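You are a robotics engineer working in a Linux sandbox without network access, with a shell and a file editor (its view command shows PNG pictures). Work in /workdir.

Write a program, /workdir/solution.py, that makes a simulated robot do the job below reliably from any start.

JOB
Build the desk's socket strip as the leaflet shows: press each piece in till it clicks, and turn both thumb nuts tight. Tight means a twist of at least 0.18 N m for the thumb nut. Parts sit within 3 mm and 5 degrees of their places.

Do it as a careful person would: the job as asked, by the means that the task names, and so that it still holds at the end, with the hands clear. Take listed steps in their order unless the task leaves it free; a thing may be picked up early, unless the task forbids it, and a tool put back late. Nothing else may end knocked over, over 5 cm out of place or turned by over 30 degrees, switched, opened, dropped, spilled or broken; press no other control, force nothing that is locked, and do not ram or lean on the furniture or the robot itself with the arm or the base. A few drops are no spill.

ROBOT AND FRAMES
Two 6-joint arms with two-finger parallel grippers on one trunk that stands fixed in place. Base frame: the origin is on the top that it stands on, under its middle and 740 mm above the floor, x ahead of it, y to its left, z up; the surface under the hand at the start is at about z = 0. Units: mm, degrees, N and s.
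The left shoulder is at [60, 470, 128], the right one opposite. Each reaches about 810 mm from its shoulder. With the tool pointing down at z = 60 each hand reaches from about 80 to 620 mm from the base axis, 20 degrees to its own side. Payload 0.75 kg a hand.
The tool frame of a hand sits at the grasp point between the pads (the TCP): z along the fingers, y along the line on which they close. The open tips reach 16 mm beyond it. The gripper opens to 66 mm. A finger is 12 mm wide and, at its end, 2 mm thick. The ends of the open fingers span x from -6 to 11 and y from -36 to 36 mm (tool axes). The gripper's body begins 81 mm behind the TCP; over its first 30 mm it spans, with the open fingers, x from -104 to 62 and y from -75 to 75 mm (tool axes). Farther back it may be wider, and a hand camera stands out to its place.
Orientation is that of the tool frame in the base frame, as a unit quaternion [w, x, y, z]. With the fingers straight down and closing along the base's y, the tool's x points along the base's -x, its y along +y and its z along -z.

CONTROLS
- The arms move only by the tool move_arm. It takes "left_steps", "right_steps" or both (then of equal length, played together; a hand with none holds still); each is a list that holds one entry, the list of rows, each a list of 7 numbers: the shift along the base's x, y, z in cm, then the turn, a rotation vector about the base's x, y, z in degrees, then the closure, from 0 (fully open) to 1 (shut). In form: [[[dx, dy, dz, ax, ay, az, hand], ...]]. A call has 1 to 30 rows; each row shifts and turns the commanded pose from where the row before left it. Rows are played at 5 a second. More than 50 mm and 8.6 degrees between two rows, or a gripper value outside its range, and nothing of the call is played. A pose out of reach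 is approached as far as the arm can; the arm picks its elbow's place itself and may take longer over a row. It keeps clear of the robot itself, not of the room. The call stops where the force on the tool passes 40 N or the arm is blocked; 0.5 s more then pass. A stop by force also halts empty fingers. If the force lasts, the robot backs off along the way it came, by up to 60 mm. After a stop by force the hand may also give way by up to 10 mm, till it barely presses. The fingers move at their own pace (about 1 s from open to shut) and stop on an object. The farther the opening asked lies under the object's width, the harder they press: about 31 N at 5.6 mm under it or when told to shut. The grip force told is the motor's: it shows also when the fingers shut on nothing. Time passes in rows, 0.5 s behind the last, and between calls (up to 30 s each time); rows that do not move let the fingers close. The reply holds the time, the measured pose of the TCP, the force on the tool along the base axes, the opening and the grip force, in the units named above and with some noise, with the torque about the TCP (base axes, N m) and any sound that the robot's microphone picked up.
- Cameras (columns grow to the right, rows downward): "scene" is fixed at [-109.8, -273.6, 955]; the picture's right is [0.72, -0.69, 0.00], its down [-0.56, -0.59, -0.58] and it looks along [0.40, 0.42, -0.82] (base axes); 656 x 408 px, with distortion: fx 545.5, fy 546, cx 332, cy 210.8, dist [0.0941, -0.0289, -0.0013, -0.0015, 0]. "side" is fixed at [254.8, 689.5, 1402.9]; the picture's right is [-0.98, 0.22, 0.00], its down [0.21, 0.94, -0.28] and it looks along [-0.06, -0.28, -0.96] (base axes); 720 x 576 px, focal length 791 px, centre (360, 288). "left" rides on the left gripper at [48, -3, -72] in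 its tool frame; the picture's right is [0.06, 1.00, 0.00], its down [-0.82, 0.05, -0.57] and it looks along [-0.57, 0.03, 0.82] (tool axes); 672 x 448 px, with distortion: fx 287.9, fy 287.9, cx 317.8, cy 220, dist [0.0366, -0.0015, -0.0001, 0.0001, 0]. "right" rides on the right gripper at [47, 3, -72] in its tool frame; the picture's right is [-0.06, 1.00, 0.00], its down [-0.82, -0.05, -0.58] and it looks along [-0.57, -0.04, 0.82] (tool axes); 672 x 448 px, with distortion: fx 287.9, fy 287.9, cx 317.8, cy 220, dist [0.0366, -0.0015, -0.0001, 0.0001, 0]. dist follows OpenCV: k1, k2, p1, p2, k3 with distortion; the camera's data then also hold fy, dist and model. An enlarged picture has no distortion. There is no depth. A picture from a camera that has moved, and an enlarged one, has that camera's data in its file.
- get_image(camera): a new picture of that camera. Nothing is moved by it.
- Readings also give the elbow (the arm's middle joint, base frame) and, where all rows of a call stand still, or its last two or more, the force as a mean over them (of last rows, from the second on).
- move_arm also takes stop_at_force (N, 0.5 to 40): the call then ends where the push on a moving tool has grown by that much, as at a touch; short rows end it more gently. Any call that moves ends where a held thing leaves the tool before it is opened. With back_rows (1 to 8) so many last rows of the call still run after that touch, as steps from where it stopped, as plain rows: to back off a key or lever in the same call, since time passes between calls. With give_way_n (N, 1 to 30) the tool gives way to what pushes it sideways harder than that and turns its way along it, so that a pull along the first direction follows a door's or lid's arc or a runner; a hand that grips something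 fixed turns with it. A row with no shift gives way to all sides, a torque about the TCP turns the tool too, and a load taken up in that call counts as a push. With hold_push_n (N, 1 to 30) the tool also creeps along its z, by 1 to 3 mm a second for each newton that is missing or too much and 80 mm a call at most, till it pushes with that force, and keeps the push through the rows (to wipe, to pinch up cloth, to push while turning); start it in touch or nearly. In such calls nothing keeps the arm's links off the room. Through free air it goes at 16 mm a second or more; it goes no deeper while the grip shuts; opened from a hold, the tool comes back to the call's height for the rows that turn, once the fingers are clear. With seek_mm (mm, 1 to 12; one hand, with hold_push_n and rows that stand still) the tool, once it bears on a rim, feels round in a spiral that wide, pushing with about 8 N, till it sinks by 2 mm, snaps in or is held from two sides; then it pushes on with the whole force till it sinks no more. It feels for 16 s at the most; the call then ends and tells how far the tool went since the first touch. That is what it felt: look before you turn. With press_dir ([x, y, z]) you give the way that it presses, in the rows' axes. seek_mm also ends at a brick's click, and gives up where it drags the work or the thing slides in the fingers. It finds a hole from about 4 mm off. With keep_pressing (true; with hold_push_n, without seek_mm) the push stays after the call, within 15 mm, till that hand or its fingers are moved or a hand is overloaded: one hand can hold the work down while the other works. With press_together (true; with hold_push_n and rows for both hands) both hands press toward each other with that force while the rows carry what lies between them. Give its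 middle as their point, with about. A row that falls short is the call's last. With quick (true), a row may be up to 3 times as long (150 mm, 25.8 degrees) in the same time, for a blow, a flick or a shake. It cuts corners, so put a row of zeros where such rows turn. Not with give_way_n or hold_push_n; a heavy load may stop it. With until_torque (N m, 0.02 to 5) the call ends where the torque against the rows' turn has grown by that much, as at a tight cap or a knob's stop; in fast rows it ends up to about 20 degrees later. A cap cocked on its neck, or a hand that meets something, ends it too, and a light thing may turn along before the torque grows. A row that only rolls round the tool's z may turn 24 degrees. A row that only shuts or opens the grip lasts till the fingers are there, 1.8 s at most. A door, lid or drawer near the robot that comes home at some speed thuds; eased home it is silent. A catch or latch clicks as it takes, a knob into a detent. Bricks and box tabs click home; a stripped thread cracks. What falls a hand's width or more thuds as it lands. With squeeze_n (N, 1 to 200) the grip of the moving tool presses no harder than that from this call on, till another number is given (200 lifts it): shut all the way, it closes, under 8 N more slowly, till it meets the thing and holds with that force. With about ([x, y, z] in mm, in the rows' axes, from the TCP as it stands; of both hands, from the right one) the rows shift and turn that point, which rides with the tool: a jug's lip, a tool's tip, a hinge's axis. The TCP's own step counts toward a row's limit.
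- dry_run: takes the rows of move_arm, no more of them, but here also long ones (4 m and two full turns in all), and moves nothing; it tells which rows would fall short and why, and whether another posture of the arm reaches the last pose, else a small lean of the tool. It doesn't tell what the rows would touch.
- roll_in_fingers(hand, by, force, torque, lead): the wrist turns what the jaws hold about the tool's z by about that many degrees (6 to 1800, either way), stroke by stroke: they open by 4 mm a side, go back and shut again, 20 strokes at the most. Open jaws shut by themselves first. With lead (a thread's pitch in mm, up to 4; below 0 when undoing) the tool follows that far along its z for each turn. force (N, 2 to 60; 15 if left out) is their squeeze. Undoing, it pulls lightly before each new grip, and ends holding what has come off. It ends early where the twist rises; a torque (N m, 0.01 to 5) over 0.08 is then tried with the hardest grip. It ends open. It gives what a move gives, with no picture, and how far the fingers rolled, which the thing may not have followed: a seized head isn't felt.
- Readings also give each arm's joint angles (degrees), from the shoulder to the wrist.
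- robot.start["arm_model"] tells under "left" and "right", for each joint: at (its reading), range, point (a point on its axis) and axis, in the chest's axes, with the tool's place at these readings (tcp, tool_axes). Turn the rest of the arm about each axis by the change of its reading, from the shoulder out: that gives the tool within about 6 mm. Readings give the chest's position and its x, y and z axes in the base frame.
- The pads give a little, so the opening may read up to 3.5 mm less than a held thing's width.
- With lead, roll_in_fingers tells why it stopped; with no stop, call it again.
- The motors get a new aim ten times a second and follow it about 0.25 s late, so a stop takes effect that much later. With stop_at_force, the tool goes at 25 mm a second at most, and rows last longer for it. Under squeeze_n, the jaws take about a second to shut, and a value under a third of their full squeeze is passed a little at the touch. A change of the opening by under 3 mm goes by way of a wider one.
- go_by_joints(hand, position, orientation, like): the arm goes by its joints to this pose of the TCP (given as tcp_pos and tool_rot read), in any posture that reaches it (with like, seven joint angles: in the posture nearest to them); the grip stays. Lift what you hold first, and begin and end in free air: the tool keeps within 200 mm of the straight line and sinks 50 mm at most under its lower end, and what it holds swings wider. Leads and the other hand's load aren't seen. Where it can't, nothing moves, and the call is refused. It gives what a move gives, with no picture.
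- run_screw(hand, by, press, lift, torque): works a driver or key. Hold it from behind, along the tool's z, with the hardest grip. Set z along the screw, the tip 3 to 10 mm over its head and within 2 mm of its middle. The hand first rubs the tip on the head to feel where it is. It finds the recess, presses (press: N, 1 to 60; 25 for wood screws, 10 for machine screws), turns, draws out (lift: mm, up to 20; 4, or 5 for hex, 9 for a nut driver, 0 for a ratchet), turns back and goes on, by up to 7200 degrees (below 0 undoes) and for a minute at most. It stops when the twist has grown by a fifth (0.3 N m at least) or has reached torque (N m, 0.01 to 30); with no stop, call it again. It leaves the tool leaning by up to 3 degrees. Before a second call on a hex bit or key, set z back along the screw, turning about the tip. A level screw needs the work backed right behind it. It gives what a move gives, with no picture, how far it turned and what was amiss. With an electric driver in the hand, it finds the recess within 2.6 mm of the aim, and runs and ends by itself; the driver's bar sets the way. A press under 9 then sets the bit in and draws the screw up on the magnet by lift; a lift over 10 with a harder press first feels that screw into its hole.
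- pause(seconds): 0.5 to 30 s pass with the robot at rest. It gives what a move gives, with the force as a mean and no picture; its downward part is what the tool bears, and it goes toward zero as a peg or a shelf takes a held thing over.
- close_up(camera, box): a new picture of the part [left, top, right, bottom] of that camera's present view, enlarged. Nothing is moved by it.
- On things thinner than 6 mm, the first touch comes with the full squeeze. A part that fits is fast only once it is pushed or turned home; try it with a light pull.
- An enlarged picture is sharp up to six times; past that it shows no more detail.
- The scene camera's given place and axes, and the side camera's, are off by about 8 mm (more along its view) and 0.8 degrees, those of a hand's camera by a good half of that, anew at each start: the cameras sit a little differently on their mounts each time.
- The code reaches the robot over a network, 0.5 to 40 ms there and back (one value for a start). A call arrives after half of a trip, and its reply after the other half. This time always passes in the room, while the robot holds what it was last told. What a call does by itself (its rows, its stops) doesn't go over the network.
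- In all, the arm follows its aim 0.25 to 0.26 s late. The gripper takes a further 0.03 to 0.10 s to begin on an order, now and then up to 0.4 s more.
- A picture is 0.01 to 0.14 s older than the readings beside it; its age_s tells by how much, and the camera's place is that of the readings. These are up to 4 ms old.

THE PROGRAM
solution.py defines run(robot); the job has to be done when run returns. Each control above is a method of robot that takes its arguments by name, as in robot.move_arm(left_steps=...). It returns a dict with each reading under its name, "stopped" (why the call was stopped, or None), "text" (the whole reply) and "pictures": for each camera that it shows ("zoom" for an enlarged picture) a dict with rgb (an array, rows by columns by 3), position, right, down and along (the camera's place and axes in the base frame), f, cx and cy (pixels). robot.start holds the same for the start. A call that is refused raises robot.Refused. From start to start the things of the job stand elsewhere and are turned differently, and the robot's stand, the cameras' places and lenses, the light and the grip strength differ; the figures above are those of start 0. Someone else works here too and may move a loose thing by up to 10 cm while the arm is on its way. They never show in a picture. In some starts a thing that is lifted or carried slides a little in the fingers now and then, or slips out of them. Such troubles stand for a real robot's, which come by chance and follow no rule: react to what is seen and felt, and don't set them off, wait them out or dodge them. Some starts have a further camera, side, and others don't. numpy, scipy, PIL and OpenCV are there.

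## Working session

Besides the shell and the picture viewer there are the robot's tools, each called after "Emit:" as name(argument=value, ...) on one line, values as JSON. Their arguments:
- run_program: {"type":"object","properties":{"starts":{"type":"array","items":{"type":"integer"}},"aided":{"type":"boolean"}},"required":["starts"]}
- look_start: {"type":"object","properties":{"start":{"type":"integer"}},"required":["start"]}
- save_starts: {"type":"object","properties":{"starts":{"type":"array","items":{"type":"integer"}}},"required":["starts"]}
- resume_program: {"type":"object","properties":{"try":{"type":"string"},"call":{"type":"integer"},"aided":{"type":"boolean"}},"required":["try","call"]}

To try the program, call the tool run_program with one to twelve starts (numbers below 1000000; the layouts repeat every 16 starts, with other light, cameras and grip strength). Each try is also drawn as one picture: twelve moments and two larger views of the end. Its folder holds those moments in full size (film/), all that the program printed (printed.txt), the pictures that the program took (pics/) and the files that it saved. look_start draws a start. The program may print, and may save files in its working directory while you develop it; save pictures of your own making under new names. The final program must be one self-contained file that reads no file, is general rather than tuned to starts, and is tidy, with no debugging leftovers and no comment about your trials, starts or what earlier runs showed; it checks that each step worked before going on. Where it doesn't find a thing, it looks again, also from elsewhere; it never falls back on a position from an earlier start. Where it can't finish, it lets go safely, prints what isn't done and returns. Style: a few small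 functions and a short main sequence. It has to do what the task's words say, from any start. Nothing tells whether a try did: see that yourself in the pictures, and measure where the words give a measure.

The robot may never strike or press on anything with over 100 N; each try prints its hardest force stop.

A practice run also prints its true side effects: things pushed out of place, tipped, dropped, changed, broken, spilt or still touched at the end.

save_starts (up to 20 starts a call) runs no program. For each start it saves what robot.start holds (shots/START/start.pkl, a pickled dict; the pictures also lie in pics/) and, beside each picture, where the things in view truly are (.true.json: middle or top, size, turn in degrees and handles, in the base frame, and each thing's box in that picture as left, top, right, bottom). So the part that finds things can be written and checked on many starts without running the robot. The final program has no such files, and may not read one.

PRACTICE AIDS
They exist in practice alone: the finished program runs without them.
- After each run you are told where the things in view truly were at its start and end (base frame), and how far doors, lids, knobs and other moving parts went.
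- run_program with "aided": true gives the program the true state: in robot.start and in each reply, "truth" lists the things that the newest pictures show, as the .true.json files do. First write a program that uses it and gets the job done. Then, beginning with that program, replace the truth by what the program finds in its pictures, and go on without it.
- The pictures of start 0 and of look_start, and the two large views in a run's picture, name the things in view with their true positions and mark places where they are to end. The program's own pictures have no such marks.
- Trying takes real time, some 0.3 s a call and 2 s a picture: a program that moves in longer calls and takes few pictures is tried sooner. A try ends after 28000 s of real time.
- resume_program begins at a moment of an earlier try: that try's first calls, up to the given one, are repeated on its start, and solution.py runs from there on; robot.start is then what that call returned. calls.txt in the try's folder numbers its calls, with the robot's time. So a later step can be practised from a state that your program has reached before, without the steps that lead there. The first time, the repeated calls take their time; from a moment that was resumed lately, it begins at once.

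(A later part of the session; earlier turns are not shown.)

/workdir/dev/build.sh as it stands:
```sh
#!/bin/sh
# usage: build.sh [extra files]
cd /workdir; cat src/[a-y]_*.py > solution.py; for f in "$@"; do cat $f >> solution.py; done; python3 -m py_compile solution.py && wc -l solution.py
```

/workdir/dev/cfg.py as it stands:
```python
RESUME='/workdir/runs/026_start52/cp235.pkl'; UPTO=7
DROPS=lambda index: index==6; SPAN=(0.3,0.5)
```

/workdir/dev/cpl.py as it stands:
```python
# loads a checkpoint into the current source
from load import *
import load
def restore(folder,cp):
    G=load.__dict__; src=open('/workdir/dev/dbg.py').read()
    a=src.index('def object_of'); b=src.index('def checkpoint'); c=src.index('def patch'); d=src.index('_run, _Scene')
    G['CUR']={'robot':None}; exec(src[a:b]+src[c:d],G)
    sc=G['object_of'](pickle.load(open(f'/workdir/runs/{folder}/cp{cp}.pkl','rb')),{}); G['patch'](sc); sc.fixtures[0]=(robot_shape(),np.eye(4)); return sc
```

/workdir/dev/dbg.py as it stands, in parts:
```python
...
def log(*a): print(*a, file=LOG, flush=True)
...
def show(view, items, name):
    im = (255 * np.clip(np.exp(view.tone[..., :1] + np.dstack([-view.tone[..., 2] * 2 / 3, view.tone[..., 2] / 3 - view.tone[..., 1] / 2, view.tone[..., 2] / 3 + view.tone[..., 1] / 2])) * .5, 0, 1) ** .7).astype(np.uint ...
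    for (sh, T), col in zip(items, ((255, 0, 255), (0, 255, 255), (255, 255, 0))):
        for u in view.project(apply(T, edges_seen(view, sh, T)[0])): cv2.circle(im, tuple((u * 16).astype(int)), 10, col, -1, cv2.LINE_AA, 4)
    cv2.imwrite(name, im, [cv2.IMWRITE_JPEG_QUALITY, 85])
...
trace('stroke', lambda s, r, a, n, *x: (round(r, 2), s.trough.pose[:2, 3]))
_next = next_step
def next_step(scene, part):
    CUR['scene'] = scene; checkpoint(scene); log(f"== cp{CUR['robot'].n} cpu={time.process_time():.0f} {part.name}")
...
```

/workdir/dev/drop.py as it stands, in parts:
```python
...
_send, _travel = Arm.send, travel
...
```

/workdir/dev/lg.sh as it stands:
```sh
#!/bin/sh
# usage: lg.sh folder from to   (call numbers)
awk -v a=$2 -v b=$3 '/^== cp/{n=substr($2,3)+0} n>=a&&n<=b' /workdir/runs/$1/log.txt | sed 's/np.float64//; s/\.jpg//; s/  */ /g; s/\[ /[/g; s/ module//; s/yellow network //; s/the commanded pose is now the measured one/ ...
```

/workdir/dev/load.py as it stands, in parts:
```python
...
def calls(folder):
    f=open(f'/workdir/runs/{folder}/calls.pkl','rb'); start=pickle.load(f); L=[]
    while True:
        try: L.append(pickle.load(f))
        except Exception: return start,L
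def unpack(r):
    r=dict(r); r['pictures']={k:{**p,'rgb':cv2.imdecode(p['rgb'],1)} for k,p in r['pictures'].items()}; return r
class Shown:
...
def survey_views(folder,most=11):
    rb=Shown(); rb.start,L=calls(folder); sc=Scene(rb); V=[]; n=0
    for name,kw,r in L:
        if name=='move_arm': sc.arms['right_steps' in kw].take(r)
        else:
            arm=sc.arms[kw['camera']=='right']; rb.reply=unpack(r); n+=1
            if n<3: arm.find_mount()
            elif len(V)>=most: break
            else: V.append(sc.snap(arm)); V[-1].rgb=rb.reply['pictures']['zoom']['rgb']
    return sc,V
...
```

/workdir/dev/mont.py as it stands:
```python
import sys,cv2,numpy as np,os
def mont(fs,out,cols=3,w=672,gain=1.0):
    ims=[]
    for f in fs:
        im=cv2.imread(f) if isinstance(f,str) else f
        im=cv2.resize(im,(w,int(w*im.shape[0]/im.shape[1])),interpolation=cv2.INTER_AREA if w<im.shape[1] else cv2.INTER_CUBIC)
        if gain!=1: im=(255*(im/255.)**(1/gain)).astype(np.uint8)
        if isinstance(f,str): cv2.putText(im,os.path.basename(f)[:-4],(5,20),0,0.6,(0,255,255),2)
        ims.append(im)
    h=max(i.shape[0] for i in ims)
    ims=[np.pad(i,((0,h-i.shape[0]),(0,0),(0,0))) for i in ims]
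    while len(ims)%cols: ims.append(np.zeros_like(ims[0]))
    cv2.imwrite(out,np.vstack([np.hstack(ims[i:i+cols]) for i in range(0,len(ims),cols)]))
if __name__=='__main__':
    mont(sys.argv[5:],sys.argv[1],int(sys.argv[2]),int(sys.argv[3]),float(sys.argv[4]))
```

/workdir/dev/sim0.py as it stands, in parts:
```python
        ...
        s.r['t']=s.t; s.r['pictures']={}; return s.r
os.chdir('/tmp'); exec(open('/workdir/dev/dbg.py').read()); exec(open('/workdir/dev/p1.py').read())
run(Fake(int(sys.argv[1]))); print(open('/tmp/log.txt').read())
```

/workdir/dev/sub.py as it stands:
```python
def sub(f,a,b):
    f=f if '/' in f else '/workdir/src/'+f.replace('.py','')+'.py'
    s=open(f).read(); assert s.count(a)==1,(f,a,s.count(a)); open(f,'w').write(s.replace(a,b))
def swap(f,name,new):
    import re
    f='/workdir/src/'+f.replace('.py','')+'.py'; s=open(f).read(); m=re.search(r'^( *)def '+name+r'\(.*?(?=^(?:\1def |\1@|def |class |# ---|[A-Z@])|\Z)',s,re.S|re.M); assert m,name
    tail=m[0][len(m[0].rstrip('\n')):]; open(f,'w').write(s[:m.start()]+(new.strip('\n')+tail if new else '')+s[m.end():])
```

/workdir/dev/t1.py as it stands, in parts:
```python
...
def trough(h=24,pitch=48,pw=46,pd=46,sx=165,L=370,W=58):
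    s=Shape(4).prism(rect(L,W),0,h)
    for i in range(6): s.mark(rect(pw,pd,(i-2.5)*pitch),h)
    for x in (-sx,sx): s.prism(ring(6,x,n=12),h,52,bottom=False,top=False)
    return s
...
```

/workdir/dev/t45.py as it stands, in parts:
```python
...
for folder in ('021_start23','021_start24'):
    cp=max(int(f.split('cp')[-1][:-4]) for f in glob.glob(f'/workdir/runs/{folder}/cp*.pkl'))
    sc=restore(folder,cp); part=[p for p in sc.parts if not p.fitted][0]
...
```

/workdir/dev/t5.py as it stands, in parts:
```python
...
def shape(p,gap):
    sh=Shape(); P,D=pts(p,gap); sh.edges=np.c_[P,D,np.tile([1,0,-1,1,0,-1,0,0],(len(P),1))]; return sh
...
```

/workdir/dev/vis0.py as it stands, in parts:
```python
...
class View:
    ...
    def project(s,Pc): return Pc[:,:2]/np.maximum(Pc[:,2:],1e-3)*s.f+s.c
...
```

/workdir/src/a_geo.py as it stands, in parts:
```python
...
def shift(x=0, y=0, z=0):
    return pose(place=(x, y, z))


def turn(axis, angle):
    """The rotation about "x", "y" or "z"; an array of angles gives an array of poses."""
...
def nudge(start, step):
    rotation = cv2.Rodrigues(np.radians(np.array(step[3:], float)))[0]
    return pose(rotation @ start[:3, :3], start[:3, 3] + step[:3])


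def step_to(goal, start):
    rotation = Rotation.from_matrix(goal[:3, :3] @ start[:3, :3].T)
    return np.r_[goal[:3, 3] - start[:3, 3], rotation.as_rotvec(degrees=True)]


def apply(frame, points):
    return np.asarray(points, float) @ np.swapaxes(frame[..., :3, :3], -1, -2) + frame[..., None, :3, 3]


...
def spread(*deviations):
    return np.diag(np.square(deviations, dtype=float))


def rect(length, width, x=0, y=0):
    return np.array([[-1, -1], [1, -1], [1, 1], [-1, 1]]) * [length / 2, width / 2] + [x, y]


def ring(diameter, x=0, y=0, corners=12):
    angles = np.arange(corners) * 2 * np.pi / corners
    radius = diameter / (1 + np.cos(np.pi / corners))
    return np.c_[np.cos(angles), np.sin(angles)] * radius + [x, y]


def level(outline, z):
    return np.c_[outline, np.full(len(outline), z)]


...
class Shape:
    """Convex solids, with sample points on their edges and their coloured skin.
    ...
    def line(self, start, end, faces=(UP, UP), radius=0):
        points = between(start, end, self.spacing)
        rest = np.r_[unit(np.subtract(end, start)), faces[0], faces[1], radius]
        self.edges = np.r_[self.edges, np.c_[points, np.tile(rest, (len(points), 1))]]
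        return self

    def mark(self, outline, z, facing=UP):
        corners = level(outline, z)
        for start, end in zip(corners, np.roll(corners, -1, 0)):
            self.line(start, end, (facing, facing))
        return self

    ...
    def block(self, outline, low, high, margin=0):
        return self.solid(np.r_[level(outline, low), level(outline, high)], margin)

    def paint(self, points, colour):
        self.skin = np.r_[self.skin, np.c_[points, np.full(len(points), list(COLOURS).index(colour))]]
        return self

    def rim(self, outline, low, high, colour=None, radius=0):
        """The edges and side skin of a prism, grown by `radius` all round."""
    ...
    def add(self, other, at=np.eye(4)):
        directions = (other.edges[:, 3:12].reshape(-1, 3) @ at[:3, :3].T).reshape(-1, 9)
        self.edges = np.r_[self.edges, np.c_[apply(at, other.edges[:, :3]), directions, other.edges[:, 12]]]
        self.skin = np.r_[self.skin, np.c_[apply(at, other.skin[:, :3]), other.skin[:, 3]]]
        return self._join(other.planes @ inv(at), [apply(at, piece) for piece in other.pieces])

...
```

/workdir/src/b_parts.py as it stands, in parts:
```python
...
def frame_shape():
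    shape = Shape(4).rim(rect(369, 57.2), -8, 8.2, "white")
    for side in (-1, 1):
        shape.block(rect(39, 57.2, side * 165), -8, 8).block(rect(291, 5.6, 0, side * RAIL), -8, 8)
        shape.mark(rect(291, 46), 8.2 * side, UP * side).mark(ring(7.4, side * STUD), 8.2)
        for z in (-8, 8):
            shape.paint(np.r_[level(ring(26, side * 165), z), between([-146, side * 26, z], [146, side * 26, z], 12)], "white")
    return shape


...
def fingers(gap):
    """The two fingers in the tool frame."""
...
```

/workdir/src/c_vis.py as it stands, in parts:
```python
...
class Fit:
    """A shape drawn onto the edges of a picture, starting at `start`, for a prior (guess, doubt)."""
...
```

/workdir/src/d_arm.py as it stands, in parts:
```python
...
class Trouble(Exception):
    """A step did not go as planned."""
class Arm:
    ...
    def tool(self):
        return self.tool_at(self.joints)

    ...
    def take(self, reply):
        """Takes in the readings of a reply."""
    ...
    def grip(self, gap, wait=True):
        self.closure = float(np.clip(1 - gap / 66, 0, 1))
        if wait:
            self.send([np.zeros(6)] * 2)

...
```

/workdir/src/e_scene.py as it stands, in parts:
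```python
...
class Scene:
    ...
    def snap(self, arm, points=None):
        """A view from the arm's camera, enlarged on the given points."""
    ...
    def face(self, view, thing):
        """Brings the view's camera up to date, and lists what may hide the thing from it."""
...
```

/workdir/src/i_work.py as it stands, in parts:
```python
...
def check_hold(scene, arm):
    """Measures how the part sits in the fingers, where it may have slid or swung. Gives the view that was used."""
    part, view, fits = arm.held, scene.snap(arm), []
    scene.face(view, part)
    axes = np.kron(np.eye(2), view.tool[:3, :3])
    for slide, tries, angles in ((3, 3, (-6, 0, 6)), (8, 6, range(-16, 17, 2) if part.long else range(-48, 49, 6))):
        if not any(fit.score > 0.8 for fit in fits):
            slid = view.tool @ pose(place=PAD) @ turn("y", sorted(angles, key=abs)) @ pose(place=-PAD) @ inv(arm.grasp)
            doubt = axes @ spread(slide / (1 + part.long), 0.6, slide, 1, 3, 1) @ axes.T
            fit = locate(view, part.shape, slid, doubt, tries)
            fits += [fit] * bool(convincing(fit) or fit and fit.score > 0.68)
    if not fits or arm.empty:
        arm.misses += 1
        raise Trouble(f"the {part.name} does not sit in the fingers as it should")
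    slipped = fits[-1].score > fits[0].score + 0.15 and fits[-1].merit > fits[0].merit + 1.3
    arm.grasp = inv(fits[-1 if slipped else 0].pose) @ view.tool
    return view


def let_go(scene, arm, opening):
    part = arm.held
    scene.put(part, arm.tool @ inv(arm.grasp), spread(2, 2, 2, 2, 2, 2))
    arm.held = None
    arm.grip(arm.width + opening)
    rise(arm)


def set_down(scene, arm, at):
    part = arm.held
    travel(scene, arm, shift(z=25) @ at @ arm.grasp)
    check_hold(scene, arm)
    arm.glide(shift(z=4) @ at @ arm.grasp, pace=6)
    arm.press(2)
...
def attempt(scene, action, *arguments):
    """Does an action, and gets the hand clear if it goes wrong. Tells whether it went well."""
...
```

View /workdir/v/a.png

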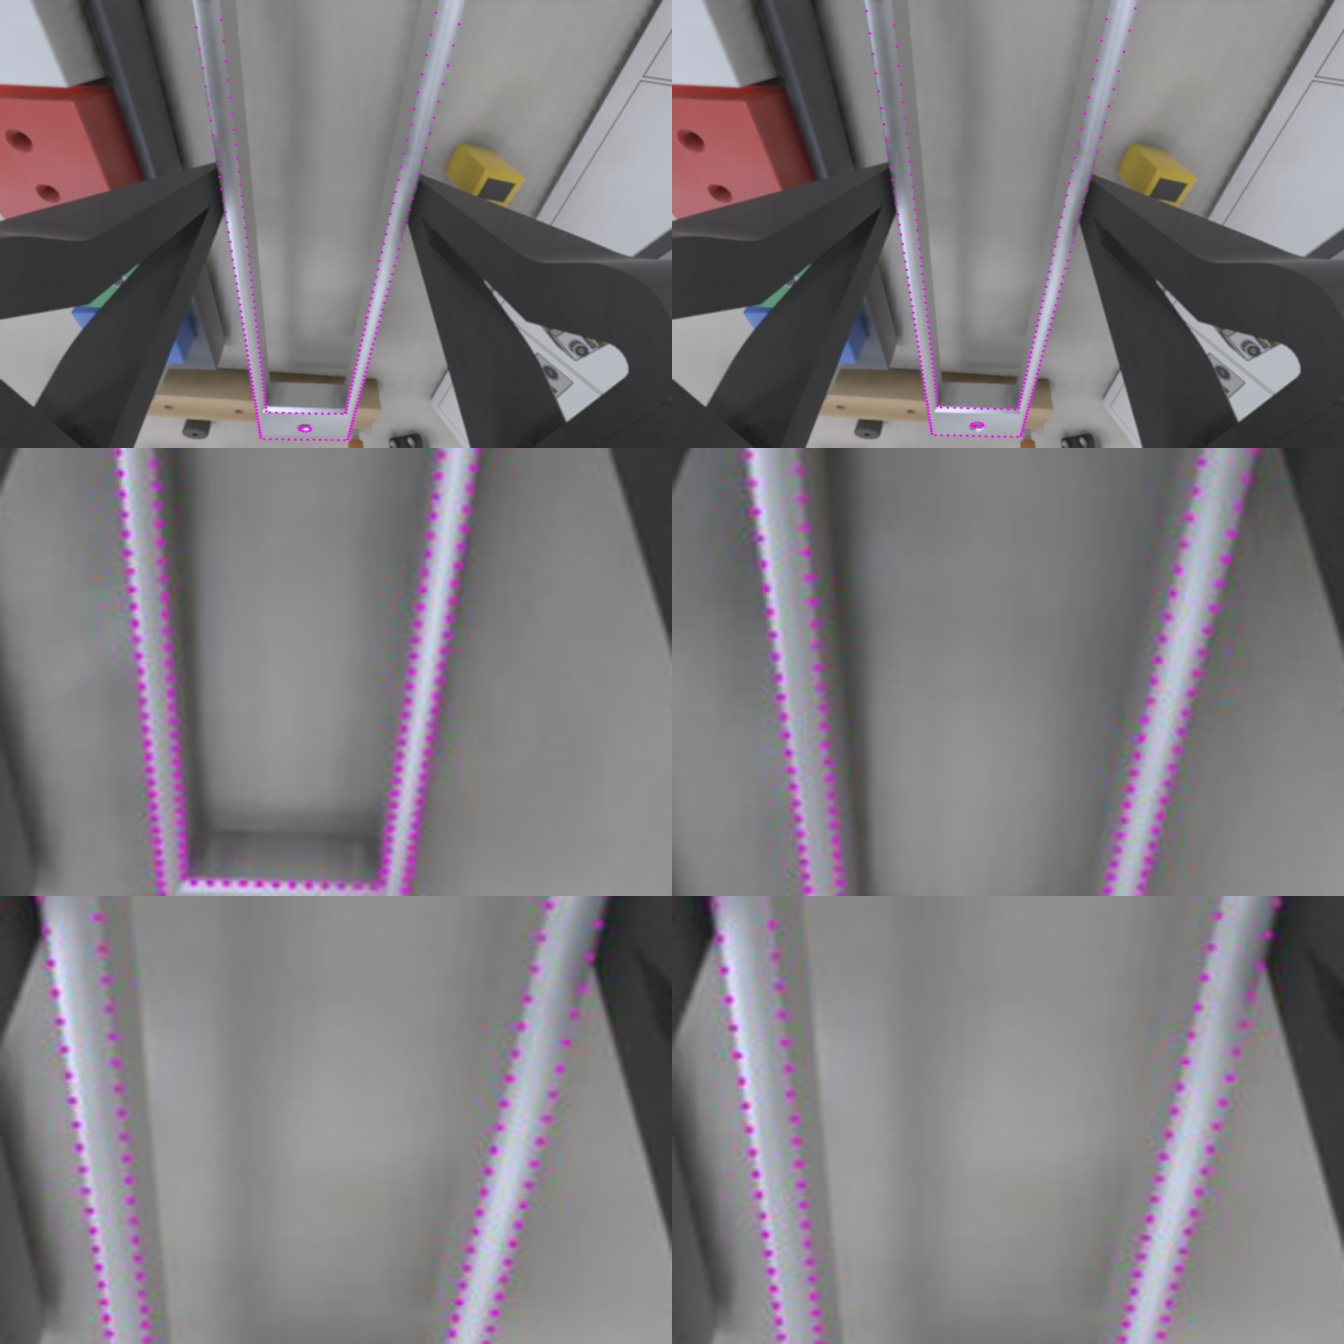

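```bash
cd /workdir; for d in runs/0{19,20,21,22,23,24,25,26}_start*; do [ -f $d/log.txt ] && awk -v d=$(basename $d) '/^== cp/{f=($0~/face frame/)} f&&/seek_mm/{s=$0; sub(/.*went/,"",s); o=o " SEEK" substr(s,1,22)} f&&/clicks/{o=o " " $0} f&&/^!!/{o=o " !!"} END{gsub(/ +/," ",o); gsub(/\(array|, .clicks.*, [0-9]+\)|->/,"",o); print d, o}' $d/log.txt; done | cut -c1-200; cat dev/holds.py dev/t62.py; ls /tmp/holds | wc -l
```

```text
019_start6 
020_start6 
021_start16   ([-0.1, -0.1, 0.3, 1.5, 0.5, -0.1])
021_start17   ([ 0.9, -0. , 16.6, 0.1, 0.5, -0.2])
021_start18   ([-0.5, -0.1, -1. , 0.8, -0.6, -0.1])
021_start19   ([ 1.2, -0.2, 3.4, -1.1, -0.4, -0.4])
021_start21   ([ 1.3, 0.1, -0.1, -1.1, -0. , 0.1])
021_start23   ([-0.2, -0.1, -1. , 0.6, -0.3, 0.1])
021_start24   ([ 3.6, 0.2, -0.4, 0.1, -0.2, -0. ])
021_start26   ([ 1. , -0.2, -0.4, -0.1, 0.3, -0.1])
021_start27   ([-12.7, 0.3, 8.7, -0.1, -1.9, 0.2])
021_start31   ([-1.9, 0. , -0.7, 0.4, -0.5, 0. ])
022_start18 
023_start18 
024_start16   ([ 0.7, -0.4, 0. , 1.5, 0.2, 0.1])
024_start18   ([-0.6, -0. , -0.8, 0.9, -0.4, -0.1])
024_start23   ([-1.6, 0. , -0.6, -0.2, -0.5, 0.1])
024_start24   ([ 0.5, 0.5, 7.7, -0.3, 0.4, 0.1])
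024_start33   ([ 0.5, 0.7, 2.1, -0.2, 0.1, 0. ])
024_start36   ([ 1. , 0.5, 14. , 0.4, -0.6, 0.2])
024_start45 
024_start47   ([-2.7, 0.4, -0.6, 0.2, -0.5, -0.1])
025_start10  !! !! !! !! !! !! !! !!
025_start12   ([-0.3, 0.6, 9.3, 0. , 1.5, 0.1])
025_start13  !!  ([-0.4, 0.3, 0.2, -0.4, 0.2, -0.1])
025_start3  !!  ([ 0.8, -0.2, -0.7, 1. , -0.1, 0. ])
025_start5   ([ 1.6, -0.5, 0.2, 0.3, -0.2, -0. ])
025_start6   ([-0.9, 0.1, -0. , -0.3, -0.1, -0. ])
025_start7   ([-0.9, -0.2, -1.3, -0.2, -0.4, 0.1])
025_start9   ([-1.4, 0.3, -0.8, 0. , -0.3, -0.1])
026_start49   ([1. , 0. , 0.1, 0.5, 0.3, 0.1])
026_start51   ([ 0. , -0.1, -0.1, 1.1, -0.1, 0.1])
026_start52   ([-0.1, -0.2, -0. , 1. , 0.1, 0.1])
026_start53   ([ 1.3, -0.1, -0.3, -0.6, 0.2, -0. ])
026_start54   ([ 0.7, -0.2, -0.5, 1.3, -0.2, 0.1])
026_start58   ([ 1. , -0.6, -0. , 0.2, -0.2, -0.1])
026_start59   ([-0. , -0.1, -0.1, 1.7, 0. , 0.2])
026_start62   ([ 1.9, 0.2, -0.6, -1. , 0.4, 0.1])
026_start63  !! !! !! !! !! !! !! !! !! !! !!
from load import *
PARTS={p.name:p for p in job_parts()}
def load_hold(f):
    d=pickle.load(open(f if '/' in f else f'/tmp/holds/{f}.pkl','rb')); v=object.__new__(View); v.__dict__.update(d); v.tone=v.tone.astype(np.float32); B=[]
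    for s,at in d['blockers']: sh=object.__new__(Shape); sh.__dict__.update(s); B.append((sh,at))
    v.blockers=B; return v,PARTS[d['who']]
def hold_fit(v,part,slide,angles,dang=3,tries=3):
    axes=np.kron(np.eye(2),v.tool[:3,:3]); angles=np.array(sorted(angles,key=abs))
    slid=v.tool@pose(place=PAD)@turn('y',angles)@pose(place=-PAD)@inv(v.grasp)
    return locate(v,part.shape,slid,axes@spread(slide/(1+part.long),.6,slide,1,dang,1)@axes.T,tries)
def show(view, items, name):
    im = (255 * np.clip(np.exp(view.tone[..., :1] + np.dstack([-view.tone[..., 2] * 2 / 3, view.tone[..., 2] / 3 - view.tone[..., 1] / 2, view.tone[..., 2] / 3 + view.tone[..., 1] / 2])) * .5, 0, 1) ** .5).astype(np.uint8).copy()
    for (sh, T), col in zip(items, ((255, 0, 255), (0, 255, 255), (255, 255, 0))):
        for u in view.project(apply(T, edges_seen(view, sh, T)[0])): cv2.circle(im, tuple((u * 16).astype(int)), 14, col, -1, cv2.LINE_AA, 4)
    cv2.imwrite(name, im[60:380,140:520]); return name
def slip(v,f):
    a=inv(v.tool)@f.pose@v.grasp@pose(place=PAD); return step_to(a,pose(place=PAD))[[0,2,4]]
if __name__=='__main__':
    F=[]
    for k in sys.argv[1:]:
        v,p=load_hold(k); a=hold_fit(v,p,3,(0,6,-6)); b=hold_fit(v,p,8,range(-48,49,6))
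        print(k,p.name,'%.2f %.1f'%(a.score,a.merit),slip(v,a),'%.2f %.1f'%(b.score,b.merit),slip(v,b))
        F+=[show(v,[(p.shape,a.pose)],f'/tmp/{k}a.png'),show(v,[(p.shape,b.pose)],f'/tmp/{k}b.png')]
    os.system('python3 /workdir/dev/mont.py /workdir/v/a.png 4 480 1.0 '+' '.join(F))
from holds import *
rng=np.random.default_rng(0); F=[]; N=0
for f in sorted(glob.glob('/tmp/holds/*.pkl'))[int(sys.argv[1])::2]:
    v,p=load_hold(f)
    if not p.long: continue
    def both(): return [hold_fit(v,p,3,(0,6,-6)),hold_fit(v,p,8,range(-16,17,2),3,6)]
    fits=both(); best=max(fits,key=lambda f:f.merit); g0=inv(best.pose)@v.tool
    for trial in range(4):
        s=np.zeros(3) if trial==0 else rng.uniform(-1,1,3)*[2,9,9]; N+=1
        if trial: v.grasp=g0@pose(place=PAD+[s[0],0,s[1]])@turn('y',s[2])@pose(place=-PAD); fits=both()
        ft=fits[0] if fits[0].score>.8 or fits[0].score+.15>fits[1].score else fits[1]
        if abs(apply(ft.pose,p.shape.corners)-apply(best.pose,p.shape.corners)).max()>3 or not convincing(ft):
            print(f[11:-4],trial,s.round(),'best %.2f %.1f'%(best.score,best.merit),['%.2f %.1f'%(x.score,x.merit) for x in fits],convincing(ft),step_to(inv(best.pose)@ft.pose,np.eye(4)).round(1))
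print(N)
421
```

```bash
cd /workdir/dev; cat > /tmp/e3.py <<'EOF'
import sys; sys.path.insert(0,'/workdir/dev')
from sub import *
sub('b_parts','''        for z in (-8, 8):
            shape.paint(np.r_''','''        shape.line([side * 145.5, -23, -8], [side * 145.5, 23, -8], [(-side, 0, 0)] * 2)
        for z in (-8, 8):
            shape.paint(np.r_''')
sub('i_work','''    arm.grasp = inv(fits[-1 if slipped else 0].pose) @ view.tool
    return view
''','''    arm.grasp = inv(fits[-1 if slipped else 0].pose) @ view.tool
    if part.long:
        check_far_end(scene, arm)
    return view


def check_far_end(scene, arm):
    """Measures, on an enlarged picture of its far end, how a long part sits lengthwise in the fingers."""
    part, at = arm.held, arm.tool @ inv(arm.grasp)
    view = scene.snap(arm, apply(at, level(rect(110, 75, -140 * np.sign(arm.grasp[0, 0])), 8)))
    scene.face(view, part)
    axes = np.kron(np.eye(2), at[:3, :3])
    doubt = axes @ spread(6, 0.3, 0.3, 0.3, 0.2, 0.1) @ axes.T
    fit = max((Fit(view, part.shape, at, doubt, at @ shift(x), 0.7) for x in range(-15, 16, 3)), key=lambda fit: fit.merit)
    if fit.score > 0.5:
        arm.grasp = inv(fit.pose) @ view.tool
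''')
sub('/workdir/dev/dbg.py','''_next = next_step
''','''_far = check_far_end
def check_far_end(scene, arm):
    g = arm.grasp; snap = scene.snap; V = []
    scene.snap = lambda *a: (V.append(snap(*a)), V[-1])[1]
    try: _far(scene, arm)
    finally: del scene.snap
    name = f"e{CUR['robot'].n:03d}.jpg"; show(V[0], [(arm.held.shape, V[0].tool @ inv(arm.grasp))], name)
    log('     far end', name, step_to(g @ inv(arm.grasp), np.eye(4)))
_next = next_step
''')
open('/workdir/dev/drop2.py','w').write('''
# ---- development only: lets go of a part at a chosen share of its way
RNG = np.random.default_rng(); DROPPED = set(); _travel = travel
def travel(scene, arm, goal):
    if arm.held is None or arm.held in DROPPED or not DROPS(scene.parts.index(arm.held)): DROPPED.add(arm.held); return _travel(scene, arm, goal)
    DROPPED.add(arm.held)
    at = nudge(arm.tool, step_to(goal, arm.tool) * RNG.uniform(*SPAN)); at[2, 3] = goal[2, 3] + RNG.uniform(0, 20)
    _travel(scene, arm, at); log('DROP', arm.held.name, arm.tool[:3, 3], goal[:3, 3]); arm.grip(66); arm.grip(0)
    raise Trouble('let go for practice')
''')
EOF
python3 /tmp/e3.py; cd /workdir; printf "RESUME='/workdir/runs/026_start63/cp246.pkl'; UPTO=7\nDROPS=lambda index: index==6; SPAN=(0.6,0.65)\n" > dev/cfg.py; dev/build.sh dev/dbg.py dev/drop2.py dev/cfg.py
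```

```text
1842 solution.py
```

Emit:
resume_program(try="026_start63", call=246)

```text
start 63: the program ran to its end; ended at 589 s after 87 calls; force stops 0; side effects: none; picture: runs/030_start63/film.png
truly, at the start (base frame, mm): socket trough middle [298.0, 114.0, 26.0], turned -85.0 degrees; face frame middle [402.0, 103.0, 8.0], turned -90.0 degrees; black switch module middle [200.0, 221.0, 19.0], turned -149.0 degrees; grey fuse module middle [120.0, 304.0, 17.0], turned -41.0 degrees; white socket module middle [319.0, 355.0, 17.0], turned 30.0 degrees; red socket module middle [345.0, 479.0, 17.0], turned 110.0 degrees; green charging module middle [473.0, 388.0, 17.0], turned -93.0 degrees; blue network module middle [239.0, 445.0, 17.0], turned -148.0 degrees; thumb nut middle [215.0, -135.0, 8.0], turned -158.0 degrees; yellow network insert middle [201.0, -185.0, 15.0], turned -79.0 degrees; thumb nut middle [307.0, -210.0, 8.0], turned -88.0 degrees; yellow network insert middle [465.0, 96.0, 15.0], turned -95.0 degrees; white charger middle [162.0, -247.0, 12.0], turned -47.0 degrees; black charger middle [534.0, -237.0, 12.0], turned 33.0 degrees; orange fuse carrier middle [468.0, -206.0, 15.0], turned 61.0 degrees; leaflet middle [608.0, 79.0, 133.0], turned -86.0 degrees
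truly, at the end (base frame, mm): socket trough middle [298.0, 114.0, 26.0], turned -85.0 degrees; face frame middle [299.0, 114.0, 32.0], turned 95.0 degrees; black switch module middle [288.0, 236.0, 27.0], turned -86.0 degrees; grey fuse module middle [292.0, 187.0, 25.0], turned -85.0 degrees; white socket module middle [296.0, 138.0, 26.0], turned -85.0 degrees; red socket module middle [300.0, 89.0, 25.0], turned 95.0 degrees; green charging module middle [304.0, 41.0, 25.0], turned -85.0 degrees; blue network module middle [308.0, -8.0, 25.0], turned -86.0 degrees; thumb nut middle [215.0, -135.0, 8.0], turned -158.0 degrees; yellow network insert middle [201.0, -185.0, 15.0], turned -79.0 degrees; thumb nut middle [307.0, -210.0, 8.0], turned -88.0 degrees; yellow network insert middle [465.0, 96.0, 15.0], turned -95.0 degrees; white charger middle [162.0, -247.0, 12.0], turned -47.0 degrees; black charger middle [534.0, -237.0, 12.0], turned 33.0 degrees; orange fuse carrier middle [468.0, -206.0, 15.0], turned 61.0 degrees; red label bottle middle [330.0, -428.0, 67.0], turned -90.0 degrees
Trouble: the left arm was stopped: stopped in row 6 (left hand): the held thing left the tool; the commanded pose is now the measured one.
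The socket strip is built.
```

```bash
cd /workdir/dev; ./lg.sh 030_start63 230 500 | grep -v "^ f[0-9]" | head -60; cd ..; python3 dev/mont.py v/a.png 3 520 1.0 $(ls runs/030_start63/s*.jpg | head -3) $(ls runs/030_start63/e*.jpg | tail -6)
```

```text
== cp246 cpu=0 face frame
 far end e248 [-0.6 0. 0.3 -0.1 -0. -0. ]
 line_up #248 t=0 left
 #249 t: 465.7 | finger_gap: 0.0 | stopped in row 6: the held thing left the tool
!! #249 Trouble('the left arm was stopped: stopped in row 6 (left hand): the held thing left the tool; ')
 recover #249 t=465.7 left
== cp252 cpu=1 face frame
 search #252 t=469.3 face frame [332.1 109.3 64. ] yaw 93 tilt 0 MISSING
 find face frame [354.9 105.7 8.2] yaw 94 tilt 0
 study True face frame [355.9 106. 8.2] yaw 94 tilt 0 35.0
== cp265 cpu=13 face frame
 fetch #265 t=500.2 face frame [355.9 106. 8.2] yaw 94 tilt 0
 -> [('left', 'width', (6.0), 'gap', 5.0, 'lean', 1)]
== cp273 cpu=13 face frame
 far end e275 [-0.7 -0.1 -0. 0.1 -0.2 -0. ]
 set_down #275 t=517.0 left
 far end e278 [0.7 -0.2 -0. 0. -0.1 0. ]
 #280 {'hold_push_n': 2} t: 527.6 | mean force: [-0.03, -0.39, 1.98] | finger_gap: 5.0
== cp283 cpu=14 face frame
 fetch #283 t=533.0 face frame [390. 370.3 8. ] yaw 90 tilt 0
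 -> [('left', 'width', (58.0), 'gap', 57.6, 'lean', 1)]
== cp292 cpu=15 face frame
 far end e294 [-0.6 -0. 0.2 -0. 0.1 0. ]
 line_up #294 t=547.7 left
 far end e298 [-1.2 -0. 0.2 0. -0. -0. ]
 far end e301 [-0.7 -0.1 0.2 0.1 0. -0. ]
 far end e308 [-1.1 -0.1 0.3 0.1 -0. -0. ]
 -> (array([-0.2, 0.1, 30.7, 0.2, 0.1, 0.3]), 'lean', 0)
 press_in #320 t=572.8 left
 #324 {'hold_push_n': 5} t: 578.5 | mean force: [-0.44, -0.05, 2.83] | finger_gap: 57.6
 far end e327 [0.1 -0. -0.2 0.1 0. -0. ]
 far end e329 [0.5 -0. -0.2 0.1 0.1 -0. ]
 -> (array([-1. , 0.3, -1.1, 0.1, -0.3, -0.2]), 'clicks', 6)
== cp331 cpu=17 face frame
 height_in_seat #331 t=584.4 face frame [294. 117.3 31.1] yaw -86 tilt 0
 -> ('sits', 'face frame', (-0.0), array([-0.2, 0.3, -0. , 0.2, -0. , -0.2]))
== cp332 cpu=17 thumb nut
== cp332 cpu=17 thumb nut
== cp332 cpu=17 insert
== cp332 cpu=17 insert
== cp332 cpu=17 orange fuse carrier
== cp332 cpu=17 white charger
== cp332 cpu=17 black charger
END 333 588.8
```

View /workdir/v/a.png

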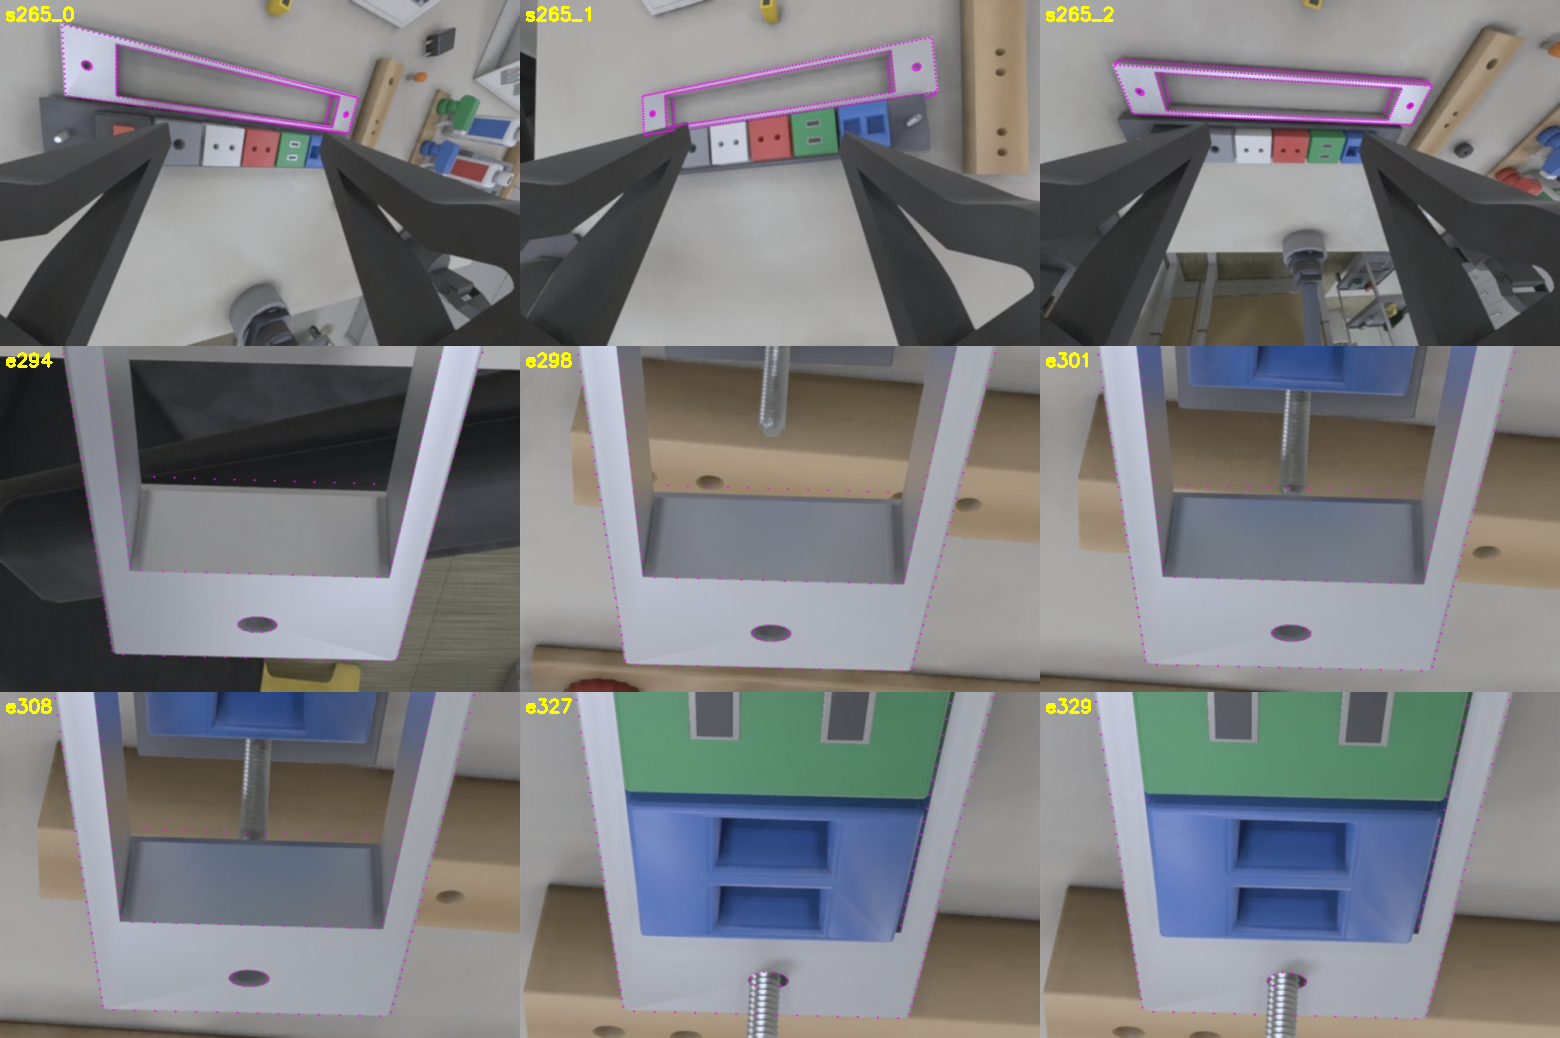

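```bash
cd /workdir; sed -i 's/\[side \* 145.5, -23, -8\], \[side \* 145.5, 23, -8\]/[side * 145.5, -23, -6.8], [side * 145.5, 23, -6.8]/' src/b_parts.py
cat > dev/drop3.py <<'EOF'

# ---- development only: lets go of a part several times, at given shares of its way
RNG = np.random.default_rng(); _line_up = line_up
def line_up(scene, arm, seat):
    shares = SHARES.get(scene.parts.index(arm.held))
    if not shares: return _line_up(scene, arm, seat)
    along, across = shares.pop(0); part = arm.held
    at = scene.trough.pose @ shift(along, across, part.entry + 24 + RNG.uniform(0, 10)) @ seat @ turn('z', RNG.uniform(-5, 5)) @ arm.grasp
    travel(scene, arm, at); log('DROP', arm.held.name, arm.tool[:3, 3], along, across); arm.grip(66); arm.grip(0)
    raise Trouble('let go for practice')
_fit_part = fit_part
def fit_part(scene, part):
    while SHARES.get(scene.parts.index(part)):
        left = len(SHARES[scene.parts.index(part)])
        for _ in range(25):
            attempt(scene, next_step, part)
            if len(SHARES[scene.parts.index(part)]) < left: break
        else: return False
    return _fit_part(scene, part)
EOF
printf "RESUME='/workdir/runs/026_start52/cp235.pkl'; UPTO=7\nSHARES={6:[(5,30),(-8,12),(4,-26),(0,40),(10,5),(-5,-20)]}\n" > dev/cfg.py; dev/build.sh dev/dbg.py dev/drop3.py dev/cfg.py
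```

```text
1852 solution.py
```

Emit:
resume_program(try="026_start52", call=235)

```text
start 52: the program ran to its end; ended at 833 s after 254 calls; force stops 0; side effects: none; picture: runs/031_start52/film.png
truly, at the start (base frame, mm): socket trough middle [230.0, 170.0, 26.0], turned -90.0 degrees; face frame middle [355.0, 170.0, 8.0], turned -90.0 degrees; black switch module middle [276.0, 452.0, 19.0], turned -57.0 degrees; grey fuse module middle [440.0, 427.0, 17.0], turned 73.0 degrees; white socket module middle [418.0, 507.0, 17.0], turned 155.0 degrees; red socket module middle [434.0, 179.0, 17.0], turned 45.0 degrees; green charging module middle [153.0, 345.0, 17.0], turned -112.0 degrees; blue network module middle [355.0, 428.0, 17.0], turned -121.0 degrees; thumb nut middle [294.0, 60.0, 8.0], turned 11.0 degrees; yellow network insert middle [233.0, -46.0, 15.0], turned -35.0 degrees; thumb nut middle [362.0, -146.0, 8.0], turned 41.0 degrees; yellow network insert middle [147.0, 155.0, 15.0], turned -121.0 degrees; white charger middle [437.0, 3.0, 12.0], turned -34.0 degrees; black charger middle [93.0, -50.0, 12.0], turned -12.0 degrees; orange fuse carrier middle [476.0, -164.0, 15.0], turned 43.0 degrees; blue label bottle middle [370.0, -378.0, 67.0], turned -90.0 degrees
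truly, at the end (base frame, mm): socket trough middle [230.0, 170.0, 26.0], turned -90.0 degrees; face frame middle [230.0, 170.0, 32.0], turned 90.0 degrees; black switch module middle [230.0, 293.0, 27.0], turned -90.0 degrees; grey fuse module middle [230.0, 243.0, 25.0], turned -90.0 degrees; white socket module middle [230.0, 195.0, 25.0], turned 90.0 degrees; red socket module middle [230.0, 146.0, 25.0], turned 90.0 degrees; green charging module middle [230.0, 97.0, 25.0], turned 89.0 degrees; blue network module middle [230.0, 47.0, 25.0], turned 90.0 degrees; thumb nut middle [359.0, 57.0, 8.0], turned 8.0 degrees; yellow network insert middle [233.0, -46.0, 15.0], turned -35.0 degrees; thumb nut middle [362.0, -146.0, 8.0], turned 41.0 degrees; yellow network insert middle [146.0, 155.0, 15.0], turned -119.0 degrees; white charger middle [437.0, 3.0, 12.0], turned -34.0 degrees; black charger middle [93.0, -50.0, 12.0], turned -12.0 degrees; orange fuse carrier middle [476.0, -164.0, 15.0], turned 43.0 degrees; red label bottle middle [280.0, -378.0, 67.0], turned -90.0 degrees
Trouble: let go for practice.
Trouble: let go for practice.
Trouble: let go for practice.
Trouble: let go for practice.
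Trouble: let go for practice.
Trouble: let go for practice.
The socket strip is built.
```

```bash
cd /workdir/dev; ./lg.sh 031_start52 230 5000 130 | grep -v "^ f[0-9]\|^==\|far end\|recover\|hold_push\| find\|search" | head -90
```

```text
DROP face frame [264.7 157.2 101.9] 5 30
 study True face frame [317.3 166.3 15.4] yaw 87 tilt 14 34.1
 fetch #257 t=421.5 face frame [317.3 166.3 15.4] yaw 87 tilt 14
 -> [('left', 'width', (6.0), 'gap', 5.0, 'lean', 13)]
 set_down #270 t=444.9 left
 fetch #278 t=459.3 face frame [360. 298.1 8. ] yaw 90 tilt 0
 -> [('left', 'width', (58.0), 'gap', 57.5, 'lean', 1)]
DROP face frame [249. 174.6 114.3] -8 12
 study True face frame [329.7 189.8 8.1] yaw 95 tilt 0 35.6
 fetch #309 t=518.8 face frame [329.7 189.8 8.1] yaw 95 tilt 0
 -> [('left', 'width', (58.0), 'gap', 57.5, 'lean', 1)]
DROP face frame [210.6 162. 99.7] 4 -26
 study True face frame [140.4 165.9 8.1] yaw 89 tilt 1 33.5
 fetch #339 t=576.3 face frame [140.4 165.9 8.1] yaw 89 tilt 1
 -> [('left', 'width', (58.0), 'gap', 57.6, 'lean', 1)]
DROP face frame [271.4 166. 104.6] 0 40
 study True face frame [348.7 176.5 8.1] yaw 94 tilt 0 36.4
 fetch #370 t=647.1 face frame [348.7 176.5 8.1] yaw 94 tilt 0
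 -> [('left', 'width', (58.0), 'gap', 57.6, 'lean', 1)]
DROP face frame [239.8 154.7 109.2] 10 5
 study True face frame [287.3 145.9 20.9] yaw 91 tilt 26 28.8
 fetch #399 t=702.5 face frame [287.3 145.9 20.9] yaw 91 tilt 26
 -> [('left', 'width', (58.0), 'gap', 57.7, 'lean', 27)]
DROP face frame [213.9 172.7 106.5] -5 -20
 study True face frame [136.6 170. 8. ] yaw -88 tilt 0 31.0
 fetch #431 t=776.0 face frame [136.6 170. 8. ] yaw -88 tilt 0
 -> [('left', 'width', (58.0), 'gap', 57.2, 'lean', 0)]
 line_up #442 t=792.9 left
 -> (array([0.6, 0.6, 27.6, 0. , -0.2, -0.2]), 'lean', 0)
 press_in #474 t=815.3 left
 -> (array([1.5, -0.1, 1.1, 0.8, 0.4, -0.1]), 'clicks', 6)
 height_in_seat #487 t=828.3 face frame [231.3 170.3 33.5] yaw -90 tilt 1
 -> ('sits', 'face frame', (-0.4), array([0. , -0.1, -0.4, -0.2, -0.1, -0.1]))
END 489 833.1
```

```bash
cd /workdir; ls runs/031_start52/e*.jpg | tr '\n' ' '; python3 dev/mont.py v/a.png 4 420 1.0 $(ls runs/031_start52/e*.jpg | sed -n '1,2p;4,10p;12,14p'); ls runs/031_start52 | grep -v "jpg\|pkl"
```

```text
runs/031_start52/e237.jpg runs/031_start52/e270.jpg runs/031_start52/e273.jpg runs/031_start52/e289.jpg runs/031_start52/e320.jpg runs/031_start52/e350.jpg runs/031_start52/e380.jpg runs/031_start52/e411.jpg runs/031_start52/e442.jpg runs/031_start52/e445.jpg runs/031_start52/e448.jpg runs/031_start52/e462.jpg runs/031_start52/e483.jpg runs/031_start52/e485.jpg calls.txt
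film
film.png
log.txt
pics
printed.txt
solution.py
```

View /workdir/v/a.png

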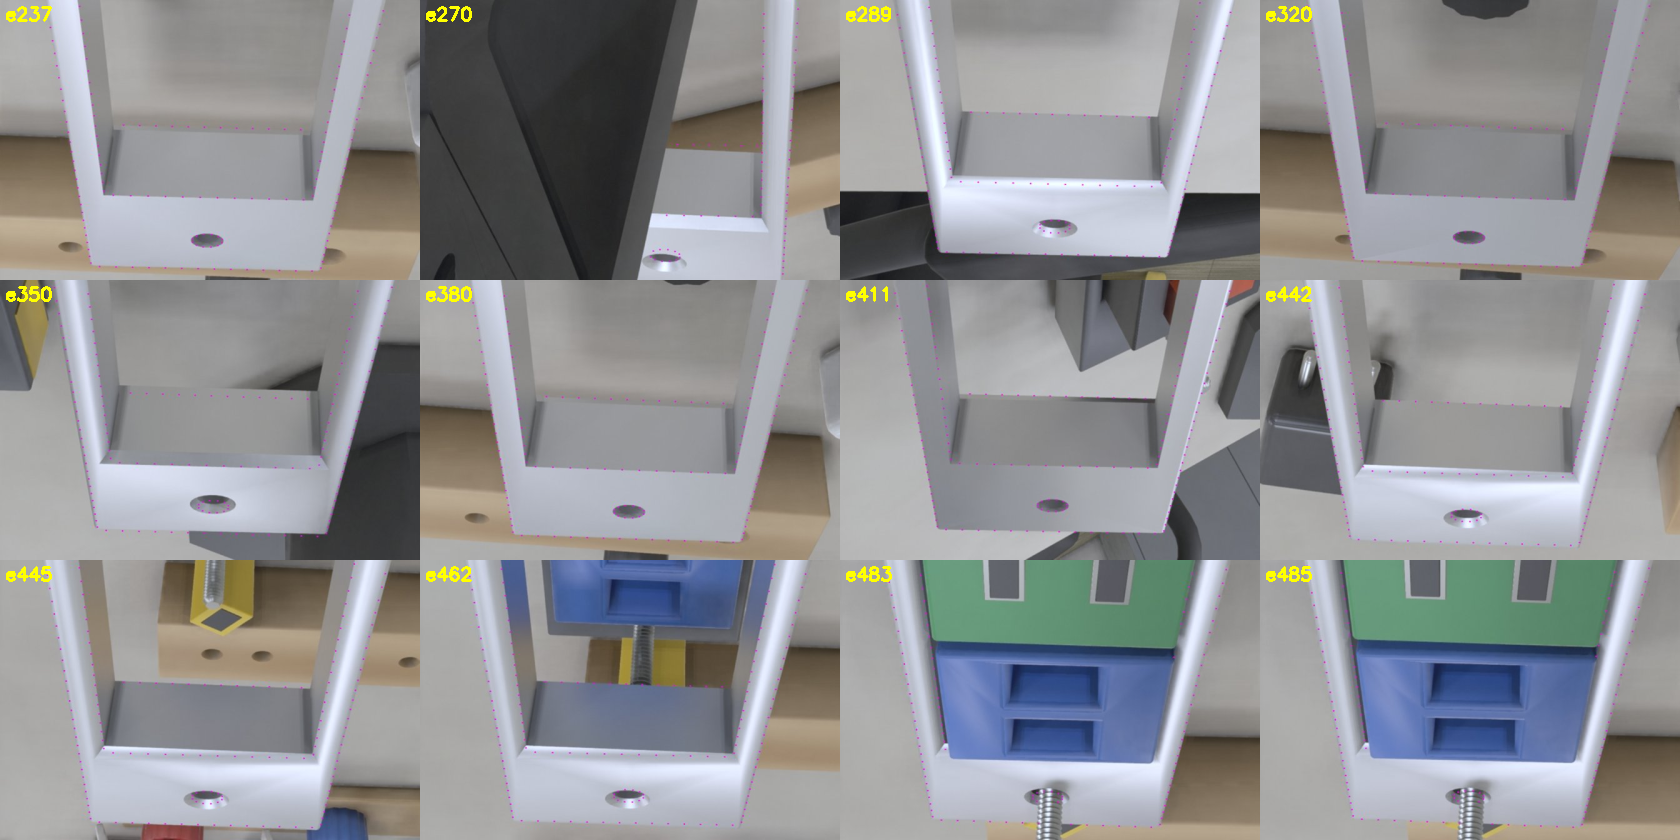

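```bash
cd /workdir/dev; ls -la ../runs/031_start52/calls.pkl ../runs/030_start63/calls.pkl; ls ../runs/031_start52/cp*; cat > t64.py <<'EOF'
from cpl import *
import load
def far_views(folder,base):
    start,L=calls(folder); cps=sorted(int(f.split('cp')[-1][:-4]) for f in glob.glob(f'/workdir/runs/{folder}/cp*.pkl'))
    for f in sorted(glob.glob(f'/workdir/runs/{folder}/e*.jpg')):
        n=int(os.path.basename(f)[1:-4]); cp=max(c for c in cps if c<n); sc=restore(folder,cp); arm=[a for a in sc.arms if a.held][0]
        arm.take([r for name,kw,r in [('move_arm',0,start)]+L[:n-base] if name=='move_arm'][-1])
        class R:
            q=[unpack(L[k-base-1][2]) for k in (n-1,n)]
            def close_up(s,camera,box): return s.q.pop(0)
        arm.robot=R(); yield n,sc,arm
if __name__=='__main__':
    ims=[]
    for n,sc,arm in far_views('031_start52',235):
        if n not in (237,289,350,442): continue
        rgb=arm.robot.q[1]['pictures']['zoom']['rgb']; V=[]; snap=sc.snap; sc.snap=lambda *a:(V.append(snap(*a)),V[-1])[1]
        check_hold(sc,arm); v=V[1]; at=v.tool@inv(arm.grasp); s=-np.sign(arm.grasp[0,0])
        sh=Shape(2).rim(rect(369,57.2),-8,8.2).block(rect(1,1),0,1); sh.paint(np.zeros((1,3)),'white'); sh.mark(ring(7.4 if n==237 else 10.4,s*168),8.2)
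        axes=np.kron(np.eye(2),at[:3,:3]); at=Fit(v,sh,at,axes@spread(3,1,1,.3,.3,.3)@axes.T,at,1).pose
        g=np.mgrid[135:190:.1,-32:32:.1]; P=apply(at,np.c_[s*g[0].ravel(),g[1].ravel(),np.full(g[0].size,8.2)]); u=v.project(P).reshape(*g[0].shape,2).astype(np.float32)
        im=cv2.remap(rgb[:,:,::-1],u[...,0],u[...,1],cv2.INTER_CUBIC).copy()
        for k in range(0,550,50): cv2.line(im,(0,k),(15,k),(0,0,255)); cv2.putText(im,str(135+k//10),(16,k+4),0,.4,(0,0,255))
        for k in range(20,640,50): cv2.line(im,(k,320),(k,340),(0,0,255))
        ims.append(im)
    cv2.imwrite('/workdir/v/a.png',np.vstack([np.hstack(ims[:2]),np.hstack(ims[2:])]))
EOF
python3 t64.py
```

```text
-rw-r--r-- 1 agent agent 10274585 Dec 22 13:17 ../runs/030_start63/calls.pkl
-rw-r--r-- 1 agent agent 29532432 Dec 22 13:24 ../runs/031_start52/calls.pkl
../runs/031_start52/cp235.pkl
../runs/031_start52/cp243.pkl
../runs/031_start52/cp257.pkl
../runs/031_start52/cp268.pkl
../runs/031_start52/cp278.pkl
../runs/031_start52/cp287.pkl
../runs/031_start52/cp296.pkl
../runs/031_start52/cp309.pkl
../runs/031_start52/cp318.pkl
../runs/031_start52/cp326.pkl
../runs/031_start52/cp339.pkl
../runs/031_start52/cp348.pkl
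../runs/031_start52/cp357.pkl
../runs/031_start52/cp370.pkl
../runs/031_start52/cp378.pkl
../runs/031_start52/cp386.pkl
../runs/031_start52/cp399.pkl
../runs/031_start52/cp409.pkl
../runs/031_start52/cp418.pkl
../runs/031_start52/cp431.pkl
../runs/031_start52/cp440.pkl
../runs/031_start52/cp487.pkl
../runs/031_start52/cp488.pkl
```

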